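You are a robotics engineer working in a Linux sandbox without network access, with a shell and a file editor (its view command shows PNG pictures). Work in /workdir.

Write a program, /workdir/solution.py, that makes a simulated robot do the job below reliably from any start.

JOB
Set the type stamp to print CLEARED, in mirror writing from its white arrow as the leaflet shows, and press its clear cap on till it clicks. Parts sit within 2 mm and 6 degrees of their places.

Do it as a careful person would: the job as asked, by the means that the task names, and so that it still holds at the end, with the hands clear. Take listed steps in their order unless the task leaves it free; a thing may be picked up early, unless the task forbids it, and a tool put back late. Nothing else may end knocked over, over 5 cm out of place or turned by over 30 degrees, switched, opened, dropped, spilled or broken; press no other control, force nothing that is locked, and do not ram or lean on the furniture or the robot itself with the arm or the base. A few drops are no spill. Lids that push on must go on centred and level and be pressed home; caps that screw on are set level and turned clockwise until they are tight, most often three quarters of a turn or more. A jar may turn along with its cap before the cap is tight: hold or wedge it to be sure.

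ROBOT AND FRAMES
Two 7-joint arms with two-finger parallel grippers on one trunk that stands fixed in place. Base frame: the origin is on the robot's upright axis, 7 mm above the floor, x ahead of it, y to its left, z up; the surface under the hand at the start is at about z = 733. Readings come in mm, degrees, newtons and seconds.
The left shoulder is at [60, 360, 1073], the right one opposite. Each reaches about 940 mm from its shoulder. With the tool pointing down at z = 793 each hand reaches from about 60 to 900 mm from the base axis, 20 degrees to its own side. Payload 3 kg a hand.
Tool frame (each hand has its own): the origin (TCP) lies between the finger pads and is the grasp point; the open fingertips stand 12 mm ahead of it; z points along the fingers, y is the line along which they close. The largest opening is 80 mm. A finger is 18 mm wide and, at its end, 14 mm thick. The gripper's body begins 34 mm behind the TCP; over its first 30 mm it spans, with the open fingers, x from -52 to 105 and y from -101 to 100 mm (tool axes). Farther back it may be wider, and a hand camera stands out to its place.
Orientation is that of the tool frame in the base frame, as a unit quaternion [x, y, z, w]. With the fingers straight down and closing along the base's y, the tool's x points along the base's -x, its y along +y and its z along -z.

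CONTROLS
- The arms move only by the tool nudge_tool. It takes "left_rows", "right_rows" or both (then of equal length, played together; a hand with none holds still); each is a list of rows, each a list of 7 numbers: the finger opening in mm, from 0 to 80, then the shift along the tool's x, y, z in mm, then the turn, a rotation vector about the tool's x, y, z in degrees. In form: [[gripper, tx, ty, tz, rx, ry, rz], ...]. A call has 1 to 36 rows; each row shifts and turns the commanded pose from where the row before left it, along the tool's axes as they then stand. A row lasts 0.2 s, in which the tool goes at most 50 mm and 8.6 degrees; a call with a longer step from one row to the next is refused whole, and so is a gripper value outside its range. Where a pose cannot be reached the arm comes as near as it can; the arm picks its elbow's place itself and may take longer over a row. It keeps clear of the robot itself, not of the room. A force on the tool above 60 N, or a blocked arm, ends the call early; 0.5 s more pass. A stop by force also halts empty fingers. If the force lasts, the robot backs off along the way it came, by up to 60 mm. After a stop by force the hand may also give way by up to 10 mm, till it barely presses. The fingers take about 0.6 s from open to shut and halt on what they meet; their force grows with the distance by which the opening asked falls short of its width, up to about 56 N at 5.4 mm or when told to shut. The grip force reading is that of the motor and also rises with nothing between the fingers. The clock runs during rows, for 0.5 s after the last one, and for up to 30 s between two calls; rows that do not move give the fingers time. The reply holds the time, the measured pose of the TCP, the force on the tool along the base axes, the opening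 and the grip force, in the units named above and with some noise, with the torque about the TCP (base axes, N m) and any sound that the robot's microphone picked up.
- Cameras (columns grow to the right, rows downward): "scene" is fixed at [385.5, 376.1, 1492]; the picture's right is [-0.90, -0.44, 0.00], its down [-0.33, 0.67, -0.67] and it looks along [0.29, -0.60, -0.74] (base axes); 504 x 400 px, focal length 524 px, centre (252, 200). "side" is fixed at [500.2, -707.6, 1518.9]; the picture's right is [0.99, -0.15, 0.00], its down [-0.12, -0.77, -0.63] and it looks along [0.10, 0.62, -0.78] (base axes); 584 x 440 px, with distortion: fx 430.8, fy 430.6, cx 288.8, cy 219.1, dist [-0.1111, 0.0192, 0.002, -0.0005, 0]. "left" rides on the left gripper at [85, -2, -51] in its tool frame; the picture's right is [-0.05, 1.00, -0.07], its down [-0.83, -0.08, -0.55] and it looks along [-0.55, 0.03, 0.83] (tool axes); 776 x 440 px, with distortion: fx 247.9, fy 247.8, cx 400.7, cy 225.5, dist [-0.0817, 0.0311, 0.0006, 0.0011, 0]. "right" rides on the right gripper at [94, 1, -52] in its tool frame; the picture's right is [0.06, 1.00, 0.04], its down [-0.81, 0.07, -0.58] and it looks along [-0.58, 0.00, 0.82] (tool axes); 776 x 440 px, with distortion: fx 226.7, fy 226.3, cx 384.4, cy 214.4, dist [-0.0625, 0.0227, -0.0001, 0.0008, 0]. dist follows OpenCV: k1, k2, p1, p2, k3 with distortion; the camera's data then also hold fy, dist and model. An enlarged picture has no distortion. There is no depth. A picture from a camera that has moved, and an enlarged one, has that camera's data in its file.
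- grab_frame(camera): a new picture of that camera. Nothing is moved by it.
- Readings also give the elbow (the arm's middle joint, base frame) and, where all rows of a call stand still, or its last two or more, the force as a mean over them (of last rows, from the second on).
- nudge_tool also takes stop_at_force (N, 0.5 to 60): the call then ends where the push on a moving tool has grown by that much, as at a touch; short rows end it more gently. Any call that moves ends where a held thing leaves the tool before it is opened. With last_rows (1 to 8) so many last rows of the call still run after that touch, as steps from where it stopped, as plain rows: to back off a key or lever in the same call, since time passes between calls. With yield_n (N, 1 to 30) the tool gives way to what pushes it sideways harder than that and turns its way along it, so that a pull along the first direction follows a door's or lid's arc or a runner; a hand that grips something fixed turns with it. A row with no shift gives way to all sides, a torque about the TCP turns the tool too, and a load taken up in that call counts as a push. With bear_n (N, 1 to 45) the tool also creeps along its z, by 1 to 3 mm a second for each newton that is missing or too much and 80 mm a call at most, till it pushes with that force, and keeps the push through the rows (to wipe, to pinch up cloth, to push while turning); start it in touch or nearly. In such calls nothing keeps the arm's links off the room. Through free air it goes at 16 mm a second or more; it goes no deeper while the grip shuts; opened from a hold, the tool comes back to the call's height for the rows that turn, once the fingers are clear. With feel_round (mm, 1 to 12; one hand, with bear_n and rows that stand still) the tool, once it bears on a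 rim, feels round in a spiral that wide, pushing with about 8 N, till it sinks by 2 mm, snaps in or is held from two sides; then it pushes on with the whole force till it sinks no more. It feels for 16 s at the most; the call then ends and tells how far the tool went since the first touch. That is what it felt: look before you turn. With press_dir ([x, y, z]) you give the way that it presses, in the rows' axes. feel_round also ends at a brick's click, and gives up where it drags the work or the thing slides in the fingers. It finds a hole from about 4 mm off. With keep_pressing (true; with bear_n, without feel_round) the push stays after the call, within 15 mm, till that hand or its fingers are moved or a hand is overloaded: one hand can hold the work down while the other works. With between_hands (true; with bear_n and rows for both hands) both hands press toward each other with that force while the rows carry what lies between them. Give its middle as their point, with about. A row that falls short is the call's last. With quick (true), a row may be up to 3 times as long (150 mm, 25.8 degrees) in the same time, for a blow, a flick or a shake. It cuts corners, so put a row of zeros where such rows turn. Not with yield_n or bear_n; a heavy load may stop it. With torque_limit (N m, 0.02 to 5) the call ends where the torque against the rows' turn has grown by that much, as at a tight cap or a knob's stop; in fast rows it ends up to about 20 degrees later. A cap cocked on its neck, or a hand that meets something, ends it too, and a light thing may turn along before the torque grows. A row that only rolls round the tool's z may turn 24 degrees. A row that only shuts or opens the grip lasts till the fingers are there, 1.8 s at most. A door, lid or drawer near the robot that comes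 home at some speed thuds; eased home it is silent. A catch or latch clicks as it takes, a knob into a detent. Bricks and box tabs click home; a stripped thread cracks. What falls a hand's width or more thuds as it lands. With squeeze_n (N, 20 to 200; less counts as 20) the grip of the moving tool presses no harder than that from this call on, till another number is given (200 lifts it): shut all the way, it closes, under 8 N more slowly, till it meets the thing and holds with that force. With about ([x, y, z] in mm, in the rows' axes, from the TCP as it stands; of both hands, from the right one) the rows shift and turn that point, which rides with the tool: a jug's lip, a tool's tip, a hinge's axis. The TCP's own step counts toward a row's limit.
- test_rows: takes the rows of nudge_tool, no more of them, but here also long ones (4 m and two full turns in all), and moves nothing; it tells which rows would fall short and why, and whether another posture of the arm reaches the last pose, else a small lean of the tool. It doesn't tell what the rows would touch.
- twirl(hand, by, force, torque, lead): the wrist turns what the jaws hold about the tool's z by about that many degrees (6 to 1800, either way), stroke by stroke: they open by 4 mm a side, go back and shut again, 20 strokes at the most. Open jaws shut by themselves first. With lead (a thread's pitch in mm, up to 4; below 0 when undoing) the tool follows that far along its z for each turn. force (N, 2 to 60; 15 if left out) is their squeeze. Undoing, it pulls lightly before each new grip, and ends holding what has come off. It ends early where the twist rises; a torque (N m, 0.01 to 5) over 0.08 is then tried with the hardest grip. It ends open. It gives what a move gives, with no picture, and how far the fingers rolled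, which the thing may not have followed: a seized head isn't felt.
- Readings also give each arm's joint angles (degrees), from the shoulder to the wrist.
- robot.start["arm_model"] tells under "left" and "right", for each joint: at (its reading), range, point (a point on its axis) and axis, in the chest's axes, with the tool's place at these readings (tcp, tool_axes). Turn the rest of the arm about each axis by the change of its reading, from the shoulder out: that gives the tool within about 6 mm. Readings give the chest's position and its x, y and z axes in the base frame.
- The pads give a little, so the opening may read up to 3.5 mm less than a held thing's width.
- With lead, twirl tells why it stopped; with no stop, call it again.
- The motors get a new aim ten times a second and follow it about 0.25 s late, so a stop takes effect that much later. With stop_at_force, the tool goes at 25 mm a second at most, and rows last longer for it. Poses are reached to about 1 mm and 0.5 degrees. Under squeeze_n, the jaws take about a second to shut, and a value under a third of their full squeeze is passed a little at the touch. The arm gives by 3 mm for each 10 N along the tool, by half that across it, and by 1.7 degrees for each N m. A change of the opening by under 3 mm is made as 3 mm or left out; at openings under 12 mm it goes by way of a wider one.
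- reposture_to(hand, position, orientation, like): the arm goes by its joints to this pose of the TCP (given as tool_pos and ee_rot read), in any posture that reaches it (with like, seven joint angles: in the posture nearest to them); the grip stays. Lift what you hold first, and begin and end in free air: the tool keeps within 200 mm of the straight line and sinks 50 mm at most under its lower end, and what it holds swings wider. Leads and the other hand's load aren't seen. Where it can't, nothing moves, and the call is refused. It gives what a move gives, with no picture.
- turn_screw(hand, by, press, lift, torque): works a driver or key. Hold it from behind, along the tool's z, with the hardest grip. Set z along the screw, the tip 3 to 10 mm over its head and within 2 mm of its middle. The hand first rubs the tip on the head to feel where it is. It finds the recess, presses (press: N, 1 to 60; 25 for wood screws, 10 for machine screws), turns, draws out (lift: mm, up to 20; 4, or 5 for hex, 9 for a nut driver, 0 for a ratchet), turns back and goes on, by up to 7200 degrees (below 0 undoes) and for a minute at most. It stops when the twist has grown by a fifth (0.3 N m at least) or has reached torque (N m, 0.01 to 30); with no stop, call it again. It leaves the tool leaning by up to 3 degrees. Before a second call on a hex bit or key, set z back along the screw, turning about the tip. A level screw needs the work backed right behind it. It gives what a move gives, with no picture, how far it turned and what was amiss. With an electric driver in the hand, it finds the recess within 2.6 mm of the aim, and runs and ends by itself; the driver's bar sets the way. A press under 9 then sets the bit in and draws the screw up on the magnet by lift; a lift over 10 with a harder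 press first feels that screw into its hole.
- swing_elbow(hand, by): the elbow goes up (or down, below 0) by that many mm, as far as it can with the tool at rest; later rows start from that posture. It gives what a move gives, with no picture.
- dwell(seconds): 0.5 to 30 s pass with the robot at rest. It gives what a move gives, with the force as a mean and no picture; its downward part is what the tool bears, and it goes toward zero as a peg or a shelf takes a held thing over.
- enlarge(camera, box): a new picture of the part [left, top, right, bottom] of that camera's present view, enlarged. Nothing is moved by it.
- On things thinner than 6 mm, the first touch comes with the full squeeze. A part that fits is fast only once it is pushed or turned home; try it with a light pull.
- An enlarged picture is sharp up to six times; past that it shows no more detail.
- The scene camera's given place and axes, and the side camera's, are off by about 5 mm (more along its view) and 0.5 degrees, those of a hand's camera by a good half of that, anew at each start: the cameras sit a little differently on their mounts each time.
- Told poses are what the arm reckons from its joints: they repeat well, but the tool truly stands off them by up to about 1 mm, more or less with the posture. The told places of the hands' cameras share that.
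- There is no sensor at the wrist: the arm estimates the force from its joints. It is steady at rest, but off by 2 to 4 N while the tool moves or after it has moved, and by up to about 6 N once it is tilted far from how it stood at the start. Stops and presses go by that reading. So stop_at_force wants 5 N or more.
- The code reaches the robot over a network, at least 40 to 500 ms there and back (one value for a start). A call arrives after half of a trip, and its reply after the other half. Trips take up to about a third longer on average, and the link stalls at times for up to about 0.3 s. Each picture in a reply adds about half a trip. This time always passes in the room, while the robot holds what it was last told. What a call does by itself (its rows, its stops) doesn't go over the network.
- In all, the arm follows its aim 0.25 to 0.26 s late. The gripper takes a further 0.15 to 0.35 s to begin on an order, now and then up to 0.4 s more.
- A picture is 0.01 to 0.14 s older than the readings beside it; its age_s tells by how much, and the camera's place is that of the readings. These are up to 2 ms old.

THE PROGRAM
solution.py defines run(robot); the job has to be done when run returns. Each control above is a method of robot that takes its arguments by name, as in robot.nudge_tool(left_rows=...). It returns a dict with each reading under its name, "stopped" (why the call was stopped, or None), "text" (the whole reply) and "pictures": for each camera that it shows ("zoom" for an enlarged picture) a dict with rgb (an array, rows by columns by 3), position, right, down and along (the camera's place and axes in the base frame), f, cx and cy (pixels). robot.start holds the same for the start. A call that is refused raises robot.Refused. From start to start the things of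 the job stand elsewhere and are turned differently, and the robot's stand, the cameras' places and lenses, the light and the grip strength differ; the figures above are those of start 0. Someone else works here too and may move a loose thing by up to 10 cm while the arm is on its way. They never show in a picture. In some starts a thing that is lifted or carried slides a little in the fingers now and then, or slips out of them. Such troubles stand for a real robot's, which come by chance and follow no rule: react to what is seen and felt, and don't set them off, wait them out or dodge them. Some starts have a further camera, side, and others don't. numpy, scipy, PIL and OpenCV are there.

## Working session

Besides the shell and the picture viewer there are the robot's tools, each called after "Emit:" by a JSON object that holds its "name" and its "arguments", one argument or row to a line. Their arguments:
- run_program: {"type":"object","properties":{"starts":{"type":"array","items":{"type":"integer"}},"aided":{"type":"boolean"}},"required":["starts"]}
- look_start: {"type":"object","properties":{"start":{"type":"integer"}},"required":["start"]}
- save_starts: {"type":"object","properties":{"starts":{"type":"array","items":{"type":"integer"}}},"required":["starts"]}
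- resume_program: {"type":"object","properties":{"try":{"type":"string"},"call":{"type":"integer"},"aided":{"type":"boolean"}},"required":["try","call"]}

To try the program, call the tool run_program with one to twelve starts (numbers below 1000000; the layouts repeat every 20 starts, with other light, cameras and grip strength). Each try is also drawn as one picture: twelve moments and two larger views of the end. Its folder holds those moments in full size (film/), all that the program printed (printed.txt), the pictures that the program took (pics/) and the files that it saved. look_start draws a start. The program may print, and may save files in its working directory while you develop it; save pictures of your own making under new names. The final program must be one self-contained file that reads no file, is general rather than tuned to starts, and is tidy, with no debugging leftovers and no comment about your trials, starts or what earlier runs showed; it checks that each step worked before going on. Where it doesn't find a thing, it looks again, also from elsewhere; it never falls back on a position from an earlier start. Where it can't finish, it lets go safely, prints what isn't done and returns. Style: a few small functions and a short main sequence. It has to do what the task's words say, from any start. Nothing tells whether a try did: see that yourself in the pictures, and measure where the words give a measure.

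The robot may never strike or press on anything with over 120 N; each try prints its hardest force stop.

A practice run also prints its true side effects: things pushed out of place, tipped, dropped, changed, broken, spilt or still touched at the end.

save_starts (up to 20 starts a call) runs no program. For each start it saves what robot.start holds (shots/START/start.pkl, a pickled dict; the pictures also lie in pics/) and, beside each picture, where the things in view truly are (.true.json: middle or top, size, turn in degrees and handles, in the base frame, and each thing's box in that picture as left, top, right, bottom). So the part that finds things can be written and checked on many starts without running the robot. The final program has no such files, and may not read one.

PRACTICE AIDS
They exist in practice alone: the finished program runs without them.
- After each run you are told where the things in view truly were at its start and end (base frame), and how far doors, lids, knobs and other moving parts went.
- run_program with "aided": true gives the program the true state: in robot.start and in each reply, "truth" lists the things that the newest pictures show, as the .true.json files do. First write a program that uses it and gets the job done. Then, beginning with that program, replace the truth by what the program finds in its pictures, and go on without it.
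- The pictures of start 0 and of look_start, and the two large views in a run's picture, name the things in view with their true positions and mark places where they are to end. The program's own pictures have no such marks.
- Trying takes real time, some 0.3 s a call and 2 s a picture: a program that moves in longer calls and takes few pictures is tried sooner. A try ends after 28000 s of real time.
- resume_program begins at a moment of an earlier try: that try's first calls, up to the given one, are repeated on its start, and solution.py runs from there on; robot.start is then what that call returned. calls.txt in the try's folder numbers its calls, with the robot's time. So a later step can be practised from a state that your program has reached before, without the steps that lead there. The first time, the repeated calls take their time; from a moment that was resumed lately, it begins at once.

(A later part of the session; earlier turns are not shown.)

View /workdir/pics/m.png

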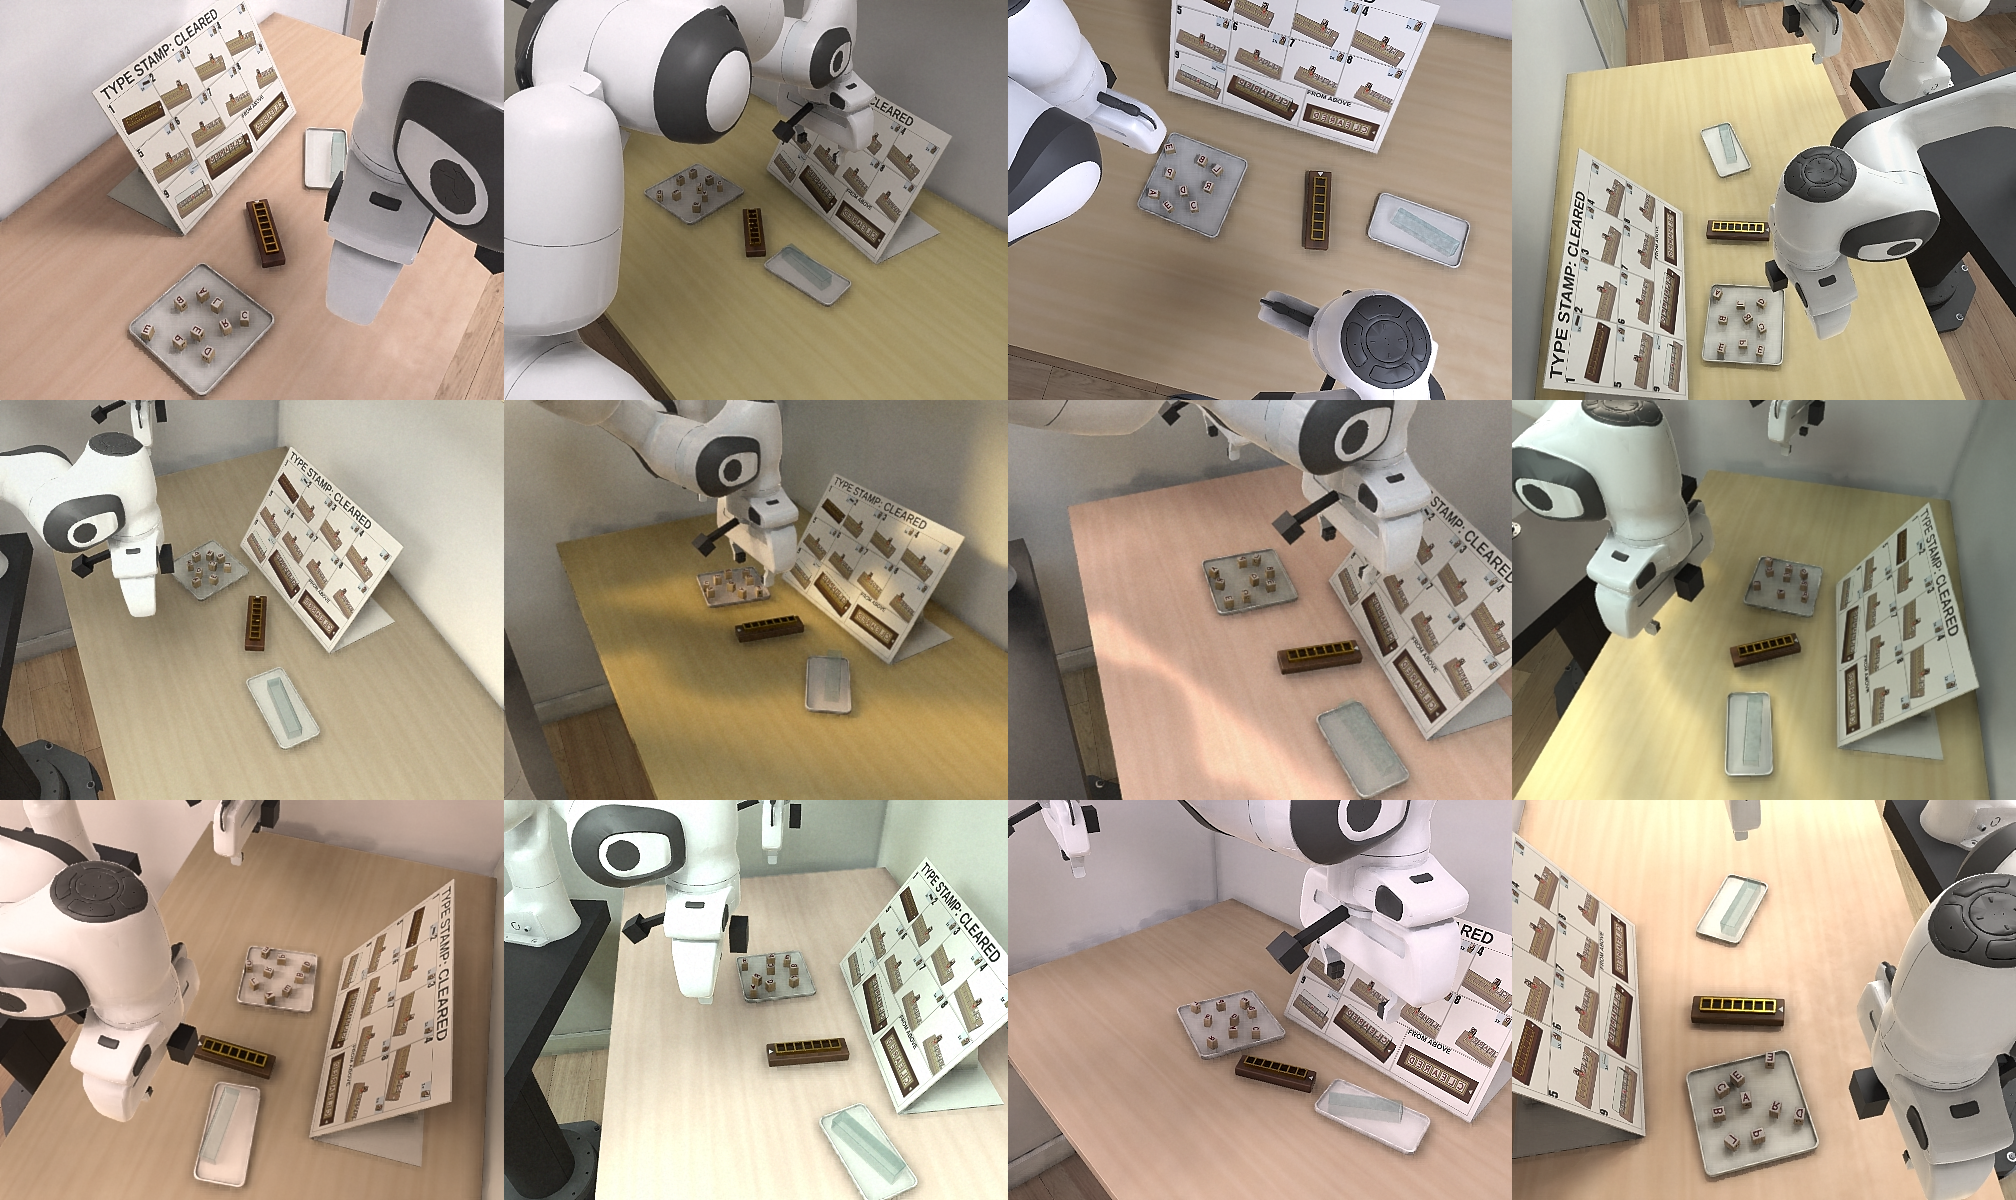

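```bash
cd /workdir; cat > solution.py <<'E'
import numpy as np, pickle
def run(robot):
    print(robot.start['truth'])
    print([m for m in dir(robot) if not m.startswith('_')])
    out=[]
    for cam,box in [('scene',[160,0,300,110]),('scene',[290,0,430,110]),('scene',[210,65,320,150]),('scene',[290,80,390,160]),('scene',[260,165,360,255]),('scene',[125,125,245,240]),('scene',[355,180,470,275])]:
        r=robot.enlarge(camera=cam,box=box)
        print(r['text'], {k:(v.shape if k=='rgb' else v) for k,v in r['pictures']['zoom'].items()})
E
```

```text
(no output)
```

Emit:
{"name": "run_program", "arguments": {
  "starts": [2],
  "aided": true
}}

```text
start 2: the program ran to its end; ended at 4 s after 7 calls; force stops 0; side effects: none; picture: runs/002_start2/film.png
truly, at the start (base frame, mm): stamp holder middle [717.0, -43.0, 755.0], turned 19.0 degrees; letter c block middle [632.0, 167.0, 756.0], turned 122.0 degrees; letter l block middle [712.0, 156.0, 756.0], turned -110.0 degrees; letter e block middle [716.0, 256.0, 756.0], turned 36.0 degrees; letter a block middle [625.0, 244.0, 756.0], turned -166.0 degrees; letter r block middle [676.0, 158.0, 756.0], turned -89.0 degrees; letter e block middle [614.0, 210.0, 756.0], turned 152.0 degrees; letter d block middle [651.0, 197.0, 756.0], turned -58.0 degrees; stamp cap middle [752.0, -234.0, 759.0], turned -99.0 degrees; letter p block middle [671.0, 234.0, 756.0], turned -86.0 degrees; letter b block middle [717.0, 190.0, 756.0], turned -92.0 degrees; type tray middle [672.0, 189.0, 746.0], turned -89.0 degrees; cap tray middle [755.0, -225.0, 746.0], turned -87.0 degrees; type stamp leaflet middle [940.0, 113.0, 873.0], turned -85.0 degrees
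truly, at the end (base frame, mm): stamp holder middle [717.0, -43.0, 755.0], turned 19.0 degrees; letter c block middle [632.0, 167.0, 756.0], turned 122.0 degrees; letter l block middle [712.0, 156.0, 756.0], turned -110.0 degrees; letter e block middle [716.0, 256.0, 756.0], turned 36.0 degrees; letter a block middle [625.0, 244.0, 756.0], turned -166.0 degrees; letter r block middle [676.0, 158.0, 756.0], turned -89.0 degrees; letter e block middle [614.0, 210.0, 756.0], turned 152.0 degrees; letter d block middle [651.0, 197.0, 756.0], turned -58.0 degrees; stamp cap middle [752.0, -234.0, 759.0], turned -99.0 degrees; letter p block middle [671.0, 234.0, 756.0], turned -86.0 degrees; letter b block middle [717.0, 190.0, 756.0], turned -92.0 degrees; type tray middle [672.0, 189.0, 746.0], turned -89.0 degrees; cap tray middle [755.0, -225.0, 746.0], turned -87.0 degrees; type stamp leaflet middle [940.0, 113.0, 873.0], turned -85.0 degrees
.0, 10.0], 'yaw': -89.0, 'tilt': 0, 'foot_top_z': [741.0, 751.0]}, {'name': 'cap tray', 'centre': [755.0, -225.0, 746.0], 'size': [173.0, 92.0, 12.0], 'yaw': -87.0, 'tilt': 0, 'foot_top_z': [741.0, 752.0]}, {'name': 'type stamp leaflet', 'centre': [940.0, 113.0, 873.0], 'size': [420.0, 193.0, 265.0], 'yaw': -85.0, 'tilt': 0, 'foot_top_z': [741.0, 1006.0]}]
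['Refused', 'start']
3.60 times; it has an f, cx and cy of its own {'position': array([ 470.6,  -31.2, 1725.1]), 'right': array([ 0.3851, -0.9229,  0.    ]), 'down': array([-0.8947, -0.3733, -0.2454]), 'along': array([ 0.2265,  0.0945, -0.9694]), 'f': 1932.6, 'cx': 331.2, 'cy': 720.0, 'age_s': 0.066, 'rgb': (400, 504, 3)}
3.60 times; it has an f, cx and cy of its own {'position': array([ 470.6,  -31.2, 1725.1]), 'right': array([ 0.3851, -0.9229,  0.    ]), 'down': array([-0.8947, -0.3733, -0.2454]), 'along': array([ 0.2265,  0.0945, -0.9694]), 'f': 1932.6, 'cx': -136.8, 'cy': 720.0, 'age_s': 0.105, 'rgb': (400, 504, 3)}
4.58 times; it has an f, cx and cy of its own {'position': array([ 470.6,  -31.2, 1725.1]), 'right': array([ 0.3851, -0.9229,  0.    ]), 'down': array([-0.8947, -0.3733, -0.2454]), 'along': array([ 0.2265,  0.0945, -0.9694]), 'f': 2459.7, 'cx': 192.4, 'cy': 623.8, 'age_s': 0.13, 'rgb': (400, 504, 3)}
5.00 times; it has an f, cx and cy of its own {'position': array([ 470.6,  -31.2, 1725.1]), 'right': array([ 0.3851, -0.9229,  0.    ]), 'down': array([-0.8947, -0.3733, -0.2454]), 'along': array([ 0.2265,  0.0945, -0.9694]), 'f': 2684.2, 'cx': -188.0, 'cy': 600.0, 'age_s': 0.098, 'rgb': (400, 504, 3)}
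4.44 times; it has an f, cx and cy of its own {'position': array([ 470.6,  -31.2, 1725.1]), 'right': array([ 0.3851, -0.9229,  0.    ]), 'down': array([-0.8947, -0.3733, -0.2454]), 'along': array([ 0.2265,  0.0945, -0.9694]), 'f': 2386.0, 'cx': -5.8, 'cy': 155.6, 'age_s': 0.13, 'rgb': (400, 504, 3)}
3.48 times; it has an f, cx and cy of its own {'position': array([ 470.6,  -31.2, 1725.1]), 'right': array([ 0.3851, -0.9229,  0.    ]), 'down': array([-0.8947, -0.3733, -0.2454]), 'along': array([ 0.2265,  0.0945, -0.9694]), 'f': 1867.3, 'cx': 485.0, 'cy': 260.9, 'age_s': 0.108, 'rgb': (400, 504, 3)}
4.21 times; it has an f, cx and cy of its own {'position': array([ 470.6,  -31.2, 1725.1]), 'right': array([ 0.3851, -0.9229,  0.    ]), 'down': array([-0.8947, -0.3733, -0.2454]), 'along': array([ 0.2265,  0.0945, -0.9694]), 'f': 2260.4, 'cx': -423.8, 'cy': 84.2, 'age_s': 0.087, 'rgb': (400, 504, 3)}
```

```bash
cd /workdir; ls runs runs/002_start2 runs/002_start2/*/; cat runs/002_start2/calls.txt; cat > mont.py <<'E'
import sys
from PIL import Image
def mont(files,out,cols=3,scale=1):
    ims=[Image.open(f) if isinstance(f,str) else Image.fromarray(f) for f in files]
    if scale!=1: ims=[i.resize((int(i.width*scale),int(i.height*scale)),Image.LANCZOS) for i in ims]
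    w=max(i.width for i in ims);h=max(i.height for i in ims)
    W=Image.new('RGB',(w*cols,h*((len(ims)+cols-1)//cols)))
    for k,i in enumerate(ims): W.paste(i,(w*(k%cols),h*(k//cols)))
    W.save(out)
if __name__=='__main__':
    mont(sys.argv[3:],'pics/m.png',int(sys.argv[1]),float(sys.argv[2]))
E
python3 mont.py 3 1.3 runs/002_start2/pics/*zoom*.png
```

```text
runs:
002_start2

runs/002_start2:
calls.txt
film
film.png
pics
printed.txt
solution.py

runs/002_start2/film/:
00_0s.png
01_0s.png
02_0s.png
03_0s.png
04_0s.png
05_0s.png
06_4s.png
07_4s.png
08_4s.png
09_4s.png
10_4s.png
11_4s.png

runs/002_start2/pics/:
000_left.json
000_left.png
000_right.json
000_right.png
000_scene.json
000_scene.png
000_side.json
000_side.png
001_zoom.json
001_zoom.png
002_zoom.json
002_zoom.png
003_zoom.json
003_zoom.png
004_zoom.json
004_zoom.png
005_zoom.json
005_zoom.png
006_zoom.json
006_zoom.png
007_zoom.json
007_zoom.png
1 0.2 s enlarge
2 0.9 s enlarge
3 1.4 s enlarge
4 2.0 s enlarge
5 2.7 s enlarge
6 3.3 s enlarge
7 3.9 s enlarge
```

View /workdir/pics/m.png

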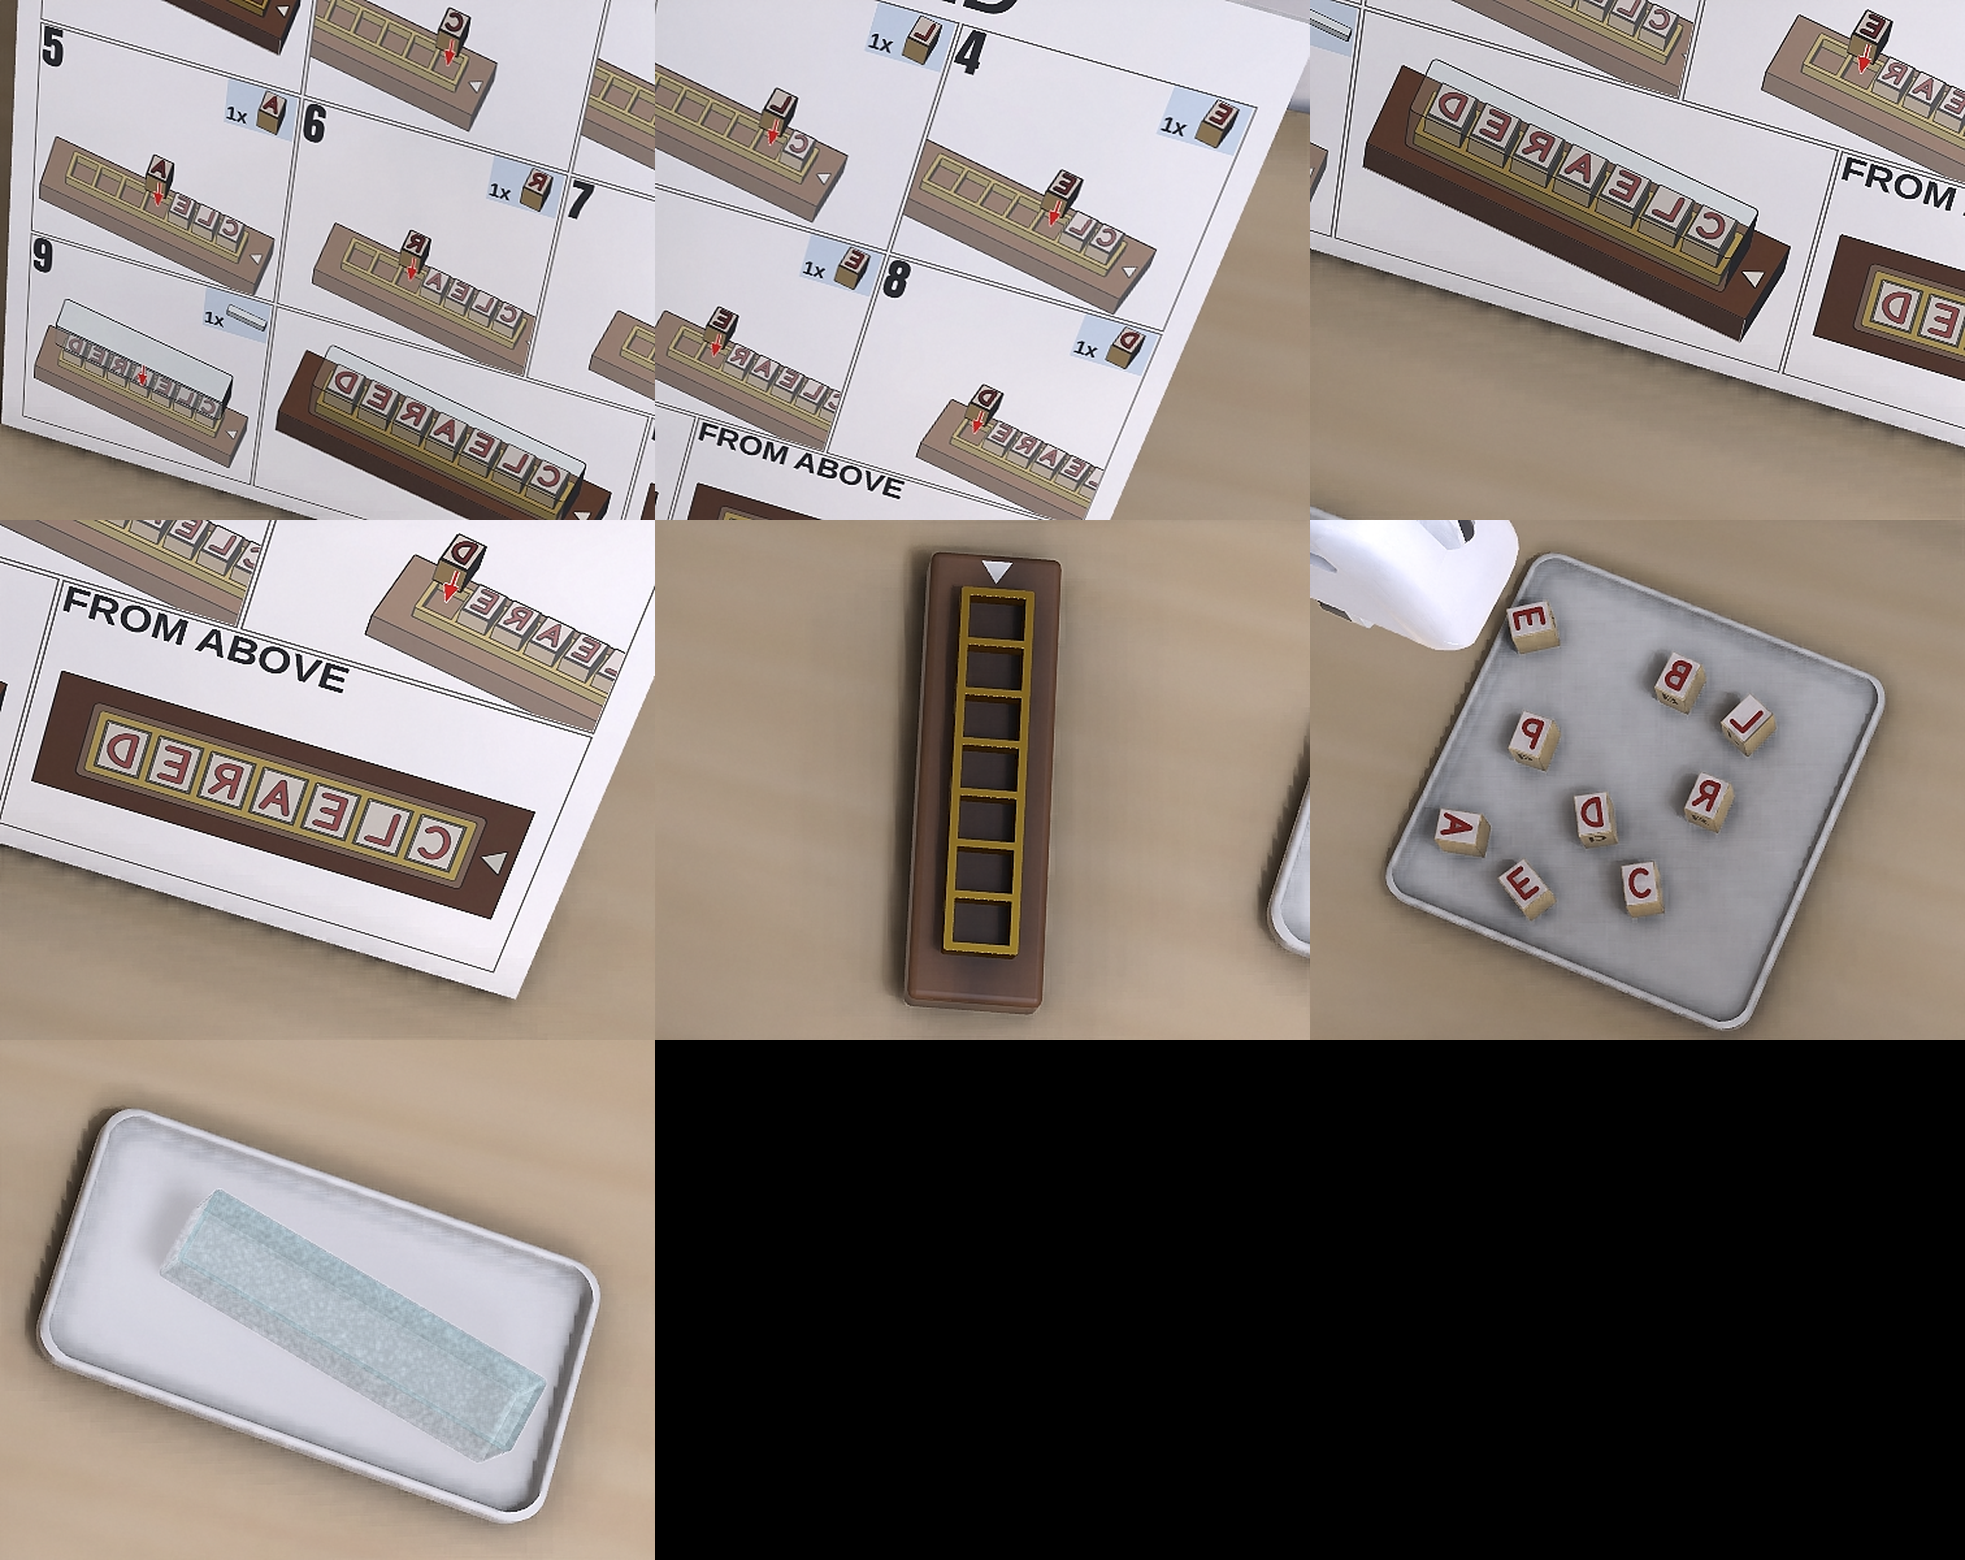

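```bash
cd /workdir; cat > base.py <<'E'
import numpy as np, pickle, cv2
from scipy.spatial.transform import Rotation as Rot
def Rz(a): return Rot.from_euler('z',a,degrees=True).as_matrix()
def Ry(a): return Rot.from_euler('y',a,degrees=True).as_matrix()
def Rx(a): return Rot.from_euler('x',a,degrees=True).as_matrix()
def down(yaw,tilt=0):
    "tool x points along base yaw"
    return Rz(yaw)@np.diag([1.,-1,-1])@Ry(tilt)
LOG=[]
class Arm:
    def __init__(s,robot,side):
        s.robot=robot;s.side=side;s.r=robot.start;s.grip=min(80,s.r[side+'_opening'])
    @property
    def p(s): return np.array(s.r[s.side+'_tool_pos'])
    @property
    def R(s): return Rot.from_quat(s.r[s.side+'_ee_rot']).as_matrix()
    def rows(s,p,R,step=35,turn=8):
        p0,R0=s.p,s.R
        rv=Rot.from_matrix(R0.T@R).as_rotvec()
        n=int(max(1,np.ceil(np.linalg.norm(p-p0)/step),np.ceil(np.degrees(np.linalg.norm(rv))/turn)))
        return [[float(s.grip),*map(float,(R0@Rot.from_rotvec(rv*i/n).as_matrix()).T@(p-p0)/n),*map(float,np.degrees(rv)/n)] for i in range(n)]
    def call(s,rows,**k):
        s.r=s.robot.nudge_tool(**{s.side+'_rows':rows},**k)
        return s.r
    def show(s,tag=''):
        r=s.r;d=s.side
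        print(tag,r['t'],r[d+'_tool_pos'],r[d+'_ee_rot'],'F',r[d+'_ft_force'],'T',r[d+'_torque'],'op',r[d+'_opening'],r[d+'_finger_force'],r['stopped'],r.get('sound'))
    def go(s,p,R=None,grip=None,step=35,turn=8,**k):
        p=np.array(p,float)
        if R is None: R=s.R
        if grip is not None: s.grip=grip
        rows=s.rows(p,R,step,turn)
        for i in range(0,len(rows),36):
            s.call(rows[i:i+36],**k)
            if s.r['stopped']: break
        s.show('go err %s %.2f'%(np.round(s.p-p,2),np.degrees(Rot.from_matrix(s.R.T@R).magnitude())))
    def jaws(s,g,**k):
        s.grip=g; s.call([[g,0,0,0,0,0,0]],**k); s.show('jaws')
    def pic(s,tag=''):
        r=s.robot.grab_frame(camera=s.side);p=r['pictures'][s.side]
        LOG.append((tag,s.side,p,{k:v for k,v in s.r.items() if k!='pictures'},r.get('truth')))
        return p
    def zoom(s,P,z,tag=''):
        c=s.robot.start['pictures'][s.side]
        p0=np.array(s.robot.start[s.side+'_tool_pos']);R0=Rot.from_quat(s.robot.start[s.side+'_ee_rot']).as_matrix()
        Q=R0@(s.R.T@(np.array(P)-s.p))+p0-c['position']
        x,y=Q@c['right']/(Q@c['along']),Q@c['down']/(Q@c['along'])
        r2=x*x+y*y;d=1+c['dist'][0]*r2+c['dist'][1]*r2*r2
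        u,v=c['cx']+c['f']*x*d,c['cy']+c['f']*y*d
        w,h=776/z,440/z
        l=float(np.clip(u-w/2,0,776-w));t=float(np.clip(v-h/2,0,440-h))
        r=s.robot.enlarge(camera=s.side,box=[l,t,l+w,t+h]);p=r['pictures']['zoom']
        LOG.append((tag,s.side,p,{k:v for k,v in s.r.items() if k!='pictures'},r.get('truth')))
        return p
def thing(truth,name): return [t for t in truth if t['name']==name]
def dump(): pickle.dump(LOG,open('log.pkl','wb'))
E
cat > e1.py <<'E'
def run(robot):
    T=robot.start['truth']
    L=Arm(robot,'left');Rr=Arm(robot,'right')
    h=thing(T,'stamp holder')[0];c=thing(T,'letter c block')[0];tray=thing(T,'type tray')[0];cap=thing(T,'stamp cap')[0]
    z0=h['foot_top_z'][0]
    Rr.go([*cap['centre'][:2],z0+120],down(180)); print(Rr.r['text'],Rr.r.keys(),Rr.r['pictures'].keys())
    Rr.pic();Rr.zoom(cap['centre'],2)
    Rr.go([*cap['centre'][:2],z0+70],down(cap['yaw']));Rr.zoom(cap['centre'],2)
    Rr.go([450,-400,1000],down(180))
    L.go([*tray['centre'][:2],z0+130],down(180))
    L.go([*tray['centre'][:2],z0+130],down(180))
    L.pic();L.zoom(tray['centre'],1.8)
    y=c['yaw']
    L.go([*c['centre'][:2],z0+55],down(y),grip=26)
    L.go([*c['centre'][:2],z0+55],down(y))
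    L.zoom(c['centre'],3)
    L.go([*c['centre'][:2],c['foot_top_z'][1]+2],down(y),stop_at_force=6)
    L.zoom(c['centre'],4)
    L.jaws(0,squeeze_n=20)
    L.go([*c['centre'][:2],z0+70],down(y))
    L.zoom(L.p-[0,0,10],4)
    y=h['yaw']+180
    s=h['size'][0]/150
    P=np.array(h['centre'])+Rz(h['yaw'])@[3*16.5*s,0,0]
    P[2]=h['foot_top_z'][1]+25+8
    L.go([P[0],P[1],z0+75],down(y))
    L.go(P,down(y))
    L.go(P,down(y))
    L.pic();L.zoom(P-[0,0,25],3)
    dump()
E
cat base.py e1.py > solution.py
```

```text
(no output)
```

Emit:
{"name": "run_program", "arguments": {
  "starts": [1],
  "aided": true
}}

```text
start 1: the program ran to its end; ended at 22 s after 23 calls; force stops 0; side effects: stamp type1 is still touched; picture: runs/003_start1/film.png
truly, at the start (base frame, mm): stamp holder middle [612.0, -21.0, 755.0], turned 53.0 degrees; letter c block middle [657.0, 158.0, 756.0], turned 143.0 degrees; letter l block middle [615.0, 184.0, 756.0], turned -43.0 degrees; letter e block middle [557.0, 198.0, 756.0], turned 99.0 degrees; letter a block middle [604.0, 149.0, 756.0], turned 143.0 degrees; letter r block middle [564.0, 127.0, 756.0], turned 38.0 degrees; letter e block middle [640.0, 246.0, 756.0], turned 99.0 degrees; letter d block middle [525.0, 223.0, 756.0], turned -39.0 degrees; stamp cap middle [616.0, -181.0, 758.0], turned 87.0 degrees; cap tray middle [609.0, -191.0, 746.0], turned -83.0 degrees; letter p block middle [599.0, 242.0, 756.0], turned -82.0 degrees; type stamp leaflet middle [868.0, -70.0, 873.0], turned -99.0 degrees; type tray middle [603.0, 192.0, 746.0], turned -85.0 degrees; letter b block middle [654.0, 196.0, 756.0], turned -88.0 degrees
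truly, at the end (base frame, mm): stamp holder middle [612.0, -21.0, 755.0], turned 53.0 degrees; letter c block middle [641.0, 18.0, 789.0], turned -127.0 degrees; letter l block middle [615.0, 184.0, 756.0], turned -43.0 degrees; letter e block middle [557.0, 198.0, 756.0], turned 99.0 degrees; letter a block middle [604.0, 149.0, 756.0], turned 143.0 degrees; letter r block middle [564.0, 127.0, 756.0], turned 38.0 degrees; letter e block middle [640.0, 246.0, 756.0], turned 99.0 degrees; letter d block middle [525.0, 223.0, 756.0], turned -39.0 degrees; stamp cap middle [616.0, -181.0, 758.0], turned 87.0 degrees; letter b block middle [654.0, 196.0, 756.0], turned -88.0 degrees; type tray middle [603.0, 192.0, 746.0], turned -85.0 degrees; cap tray middle [609.0, -191.0, 746.0], turned -83.0 degrees; letter p block middle [599.0, 242.0, 756.0], turned -82.0 degrees; type stamp leaflet middle [868.0, -70.0, 873.0], turned -99.0 degrees
right_opening: 79.9
right_finger_force: 0.1
right_joint angles: [13.5, 23.7, 4.2, 120.2, -2.9, 36.1, 19.8]
right_elbow: [255.1, -307.1, 1329.1]
right joints allow a turn about the tool's z of: [140.0, -260.0]
chest position: [-0.3, 0.1, 1072.9]
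chest axes: [[1.0, 0.0, 0.0002], [0.0, 1.0, 0.0], [-0.0002, 0.0, 1.0]] dict_keys(['stopped', 'text', 't', 'left_tool_pos', 'left_ee_rot', 'left_ft_force', 'left_torque', 'left_opening', 'left_finger_force', 'left_joint angles', 'left_elbow', 'right_tool_pos', 'right_ee_rot', 'right_ft_force', 'right_torque', 'right_opening', 'right_finger_force', 'right_joint angles', 'right_elbow', "right joints allow a turn about the tool's z of", 'chest position', 'chest axes', 'truth', 'pictures']) dict_keys([])
go err [ 0.2 -0.2 -0.5] 0.35 4.7 [616.2, -181.2, 810.5] [0.727, 0.687, -0.002, -0.001] F [0.2, -0.9, 1.3] T [0.06, 0.02, -0.05] op 79.9 0.0 None None
go err [ 0.2 -0.5 -1.1] 0.38 7.8 [450.2, -400.5, 998.9] [-0.003, 1.0, -0.001, 0.001] F [-0.3, -0.2, 0.0] T [-0.07, -0.01, 0.07] op 79.9 0.0 None None
go err [0.4 0.4 0.1] 0.16 9.6 [603.4, 192.4, 871.1] [0.0, 1.0, 0.001, -0.001] F [0.4, 0.8, 0.1] T [-0.16, 0.17, 0.02] op 79.9 0.1 None None
go err [ 0.3 -0.1  0.1] 0.00 10.3 [603.3, 191.9, 871.1] [0.0, 1.0, 0.0, 0.0] F [1.7, -0.2, -1.0] T [-0.06, 0.37, 0.04] op 79.9 0.0 None None
go err [-0.2 -0.1 -0.3] 0.23 12.2 [656.8, 157.9, 795.7] [0.317, 0.948, 0.0, 0.002] F [0.8, 0.1, 1.7] T [-0.16, 0.21, -0.23] op 25.9 0.0 None None
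go err [-0.3  0.   0.8] 0.23 12.9 [656.7, 158.0, 796.8] [0.317, 0.948, 0.0, 0.002] F [1.0, -1.6, 0.6] T [0.02, 0.16, -0.12] op 25.9 0.0 None None
go err [-0.5 -0.5 -0.8] 0.48 14.7 [656.5, 157.5, 769.2] [0.318, 0.948, 0.001, -0.004] F [1.8, 0.1, 0.3] T [-0.08, 0.27, -0.15] op 25.9 0.1 None None
jaws 16.5 [656.6, 157.8, 769.4] [0.318, 0.948, 0.001, -0.003] F [1.8, 0.2, 0.3] T [-0.09, 0.27, -0.15] op 17.0 16.6 None None
go err [0.2 1.  0.2] 0.09 17.5 [657.2, 159.0, 811.2] [0.318, 0.948, 0.0, 0.0] F [-0.1, -1.4, -0.3] T [0.07, 0.15, -0.18] op 17.0 16.6 None None
go err [ 0.81 -0.24  0.1 ] 0.47 20.6 [642.0, 17.5, 816.1] [-0.448, 0.894, -0.003, -0.002] F [-0.5, 0.0, 0.2] T [-0.09, 0.09, -0.01] op 17.0 16.2 None None
go err [-0.29 -0.54  1.  ] 0.29 21.4 [640.9, 17.2, 803.0] [-0.445, 0.895, 0.002, 0.001] F [-0.5, -1.3, 1.9] T [0.02, 0.08, -0.05] op 17.0 16.6 None None
go err [-0.09 -0.34 -0.4 ] 0.37 22.2 [641.1, 17.4, 801.6] [-0.445, 0.895, 0.003, 0.0] F [0.7, -1.6, 1.3] T [0.04, 0.11, -0.14] op 17.0 16.1 None None
```

```bash
cd /workdir; ls runs/003_start1 runs/003_start1/pics | tr '\n' ' '; python3 mont.py 2 1.2 $(ls runs/003_start1/pics/*.png | grep -v 000_)
```

```text
runs/003_start1: calls.txt film film.png log.pkl pics printed.txt solution.py  runs/003_start1/pics: 000_left.json 000_left.png 000_right.json 000_right.png 000_scene.json 000_scene.png 000_side.json 000_side.png 002_right.json 002_right.png 003_zoom.json 003_zoom.png 005_zoom.json 005_zoom.png 010_left.json 010_left.png 011_zoom.json 011_zoom.png 015_zoom.json 015_zoom.png 017_zoom.json 017_zoom.png 020_zoom.json 020_zoom.png 025_left.json 025_left.png 026_zoom.json 026_zoom.png 
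```

View /workdir/pics/m.png

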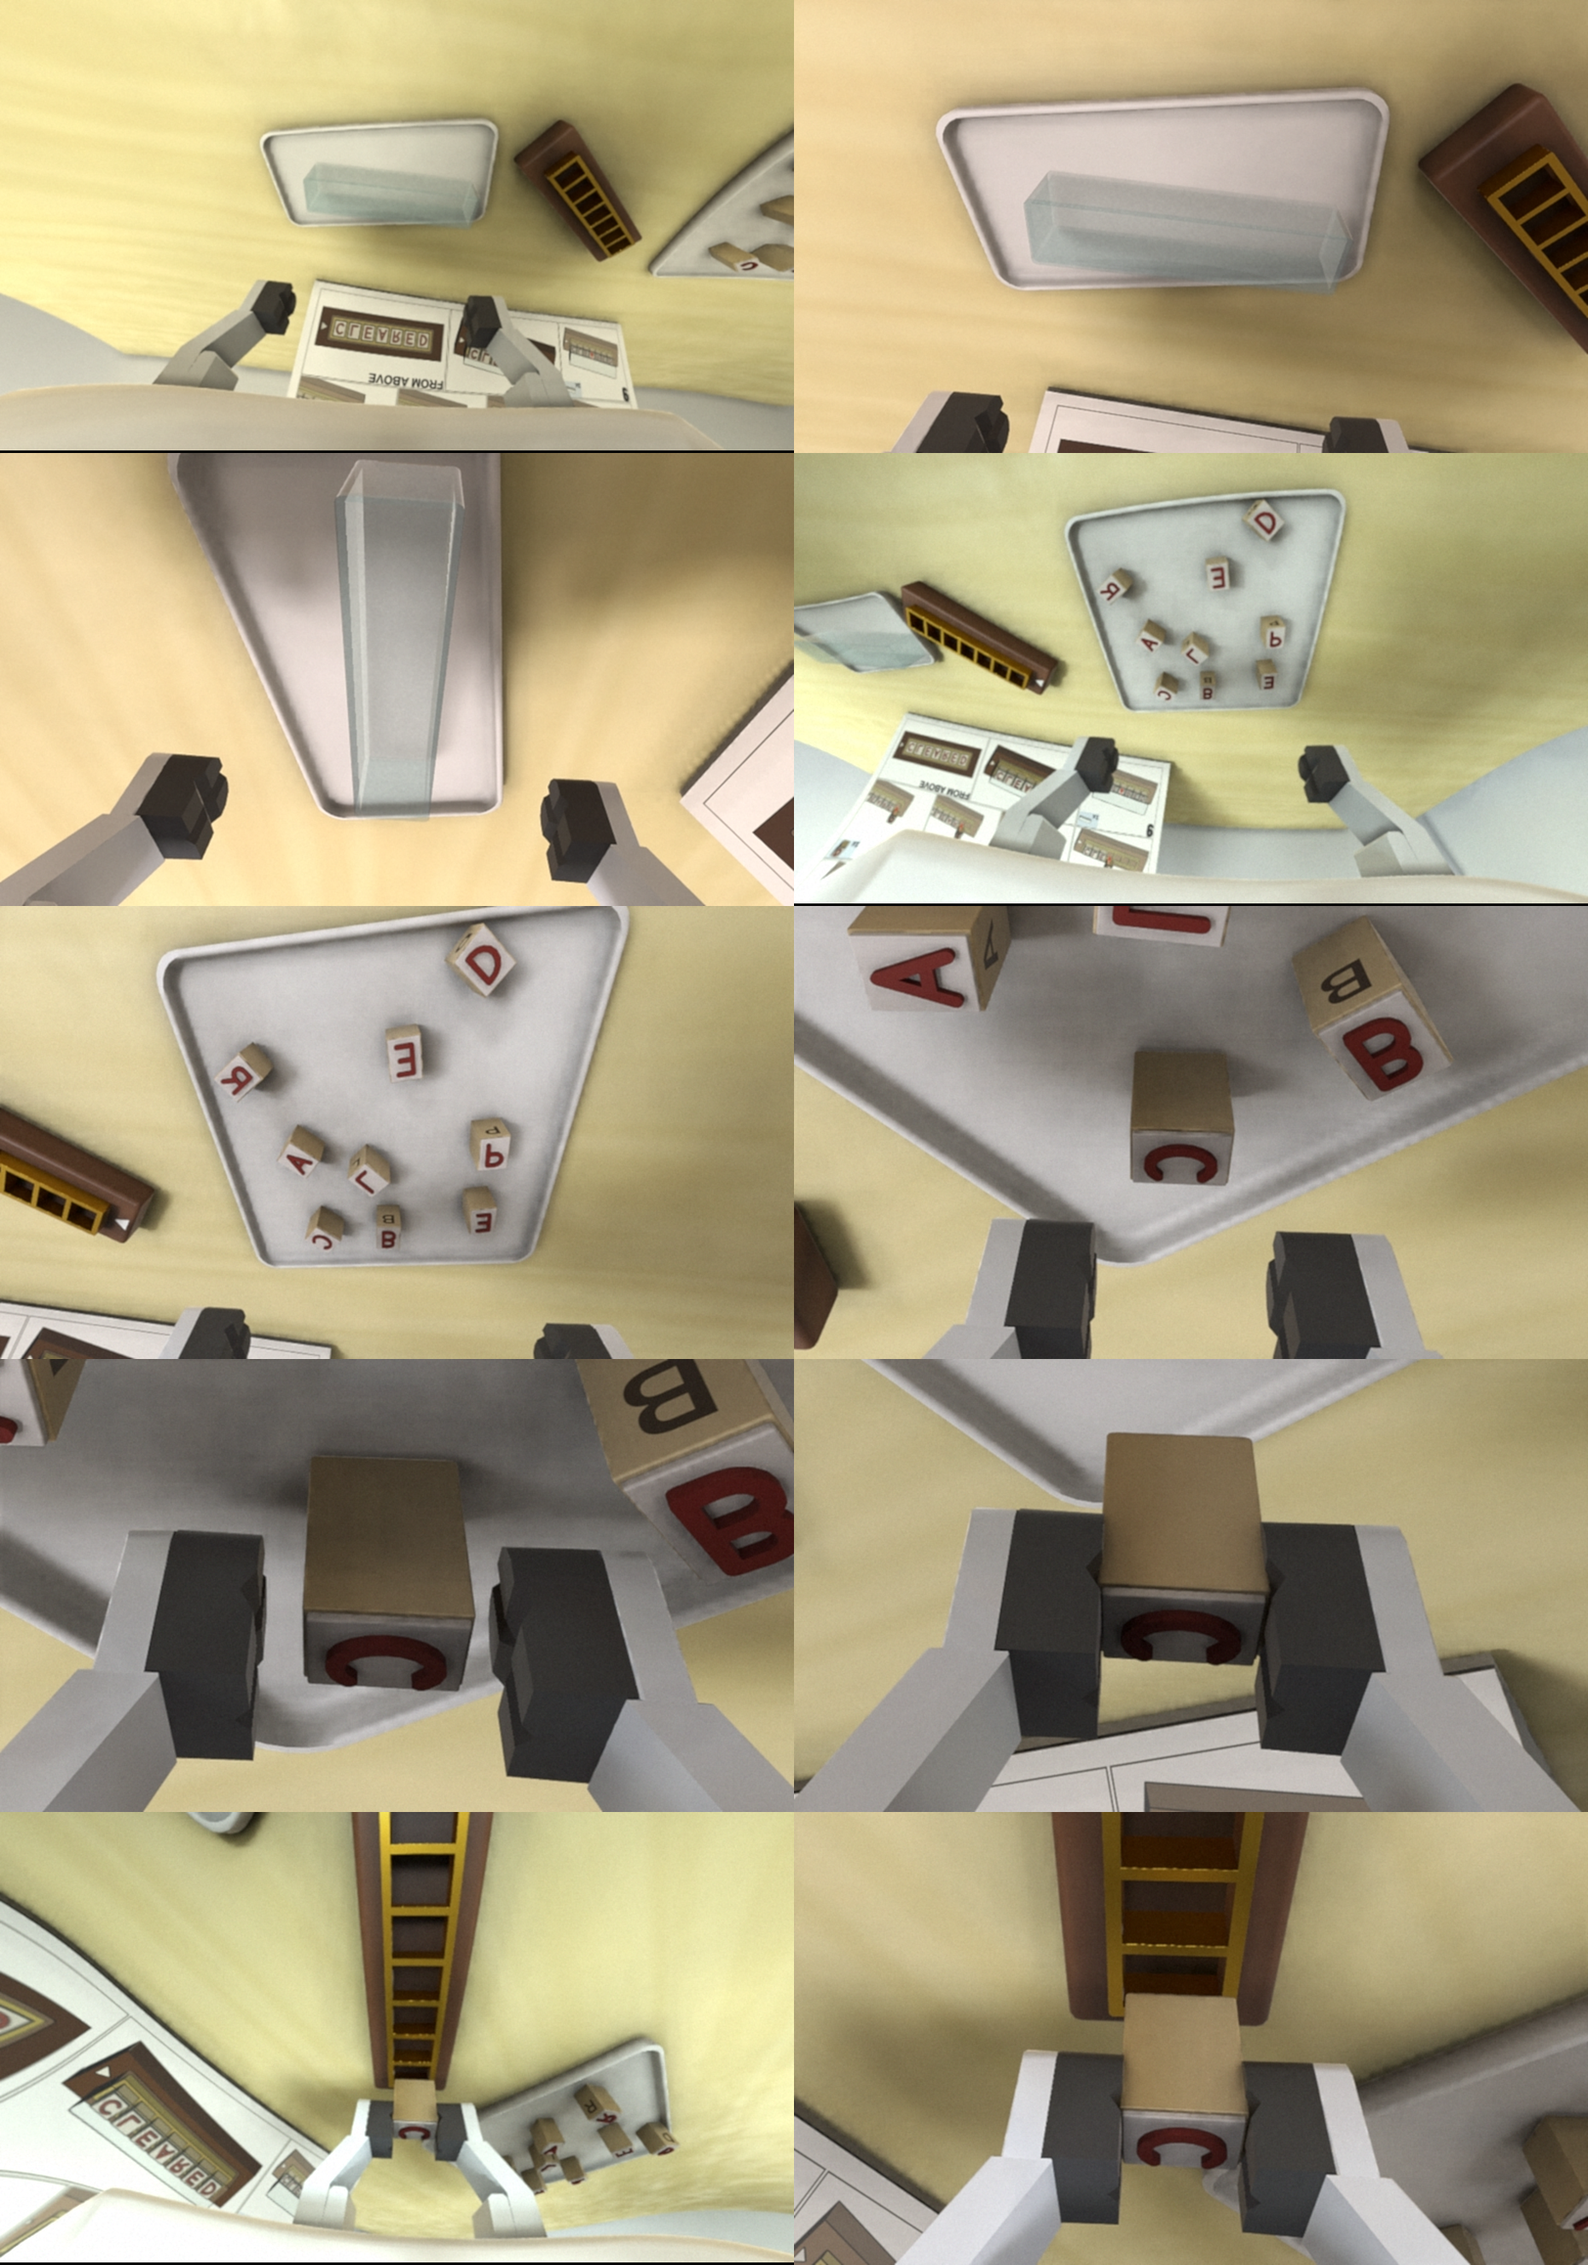

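```bash
cd /workdir; cat > e2.py <<'E'
def run(robot):
    T=robot.start['truth']
    L=Arm(robot,'left');Rr=Arm(robot,'right')
    h=thing(T,'stamp holder')[0];tray=thing(T,'type tray')[0];cap=thing(T,'stamp cap')[0]
    z0=h['foot_top_z'][0]
    L.go([450,450,1000],down(180))
    def orbit(A,c,tag,views):
        for yaw,dz,back,z in views:
            p=np.array([*c[:2],z0+dz])+Rz(yaw)@[back,0,0]
            A.go(p,down(yaw));A.r=robot.dwell(seconds=0.5);A.zoom(c,z,tag)
    V=[(180,110,-40,2),(120,90,-20,2),(90,80,-10,2),(180,70,10,2),(240,90,-20,2),(270,80,-10,2),(200,130,-60,2)]
    orbit(Rr,cap['centre'],'cap',V)
    orbit(Rr,h['centre'],'holder',V)
    Rr.go([500,-300,z0+60],down(180))
    for g in (80,40,18,0):
        Rr.jaws(g);Rr.zoom(Rr.p,3 if g>20 else 5,'finger')
    Rr.go([450,-450,1000],down(180))
    orbit(L,h['centre'],'holder',V)
    for b in T:
        if b['name'].startswith('letter'):
            orbit(L,b['centre'],b['name'],[(180,70,-55,6),(240,60,0,6),(120,60,0,6)])
    L.go([480,200,z0+60],down(180))
    for g in (80,40,18,0):
        L.jaws(g);L.zoom(L.p,3 if g>20 else 5,'finger')
    dump()
E
cat base.py e2.py > solution.py
```

```text
(no output)
```

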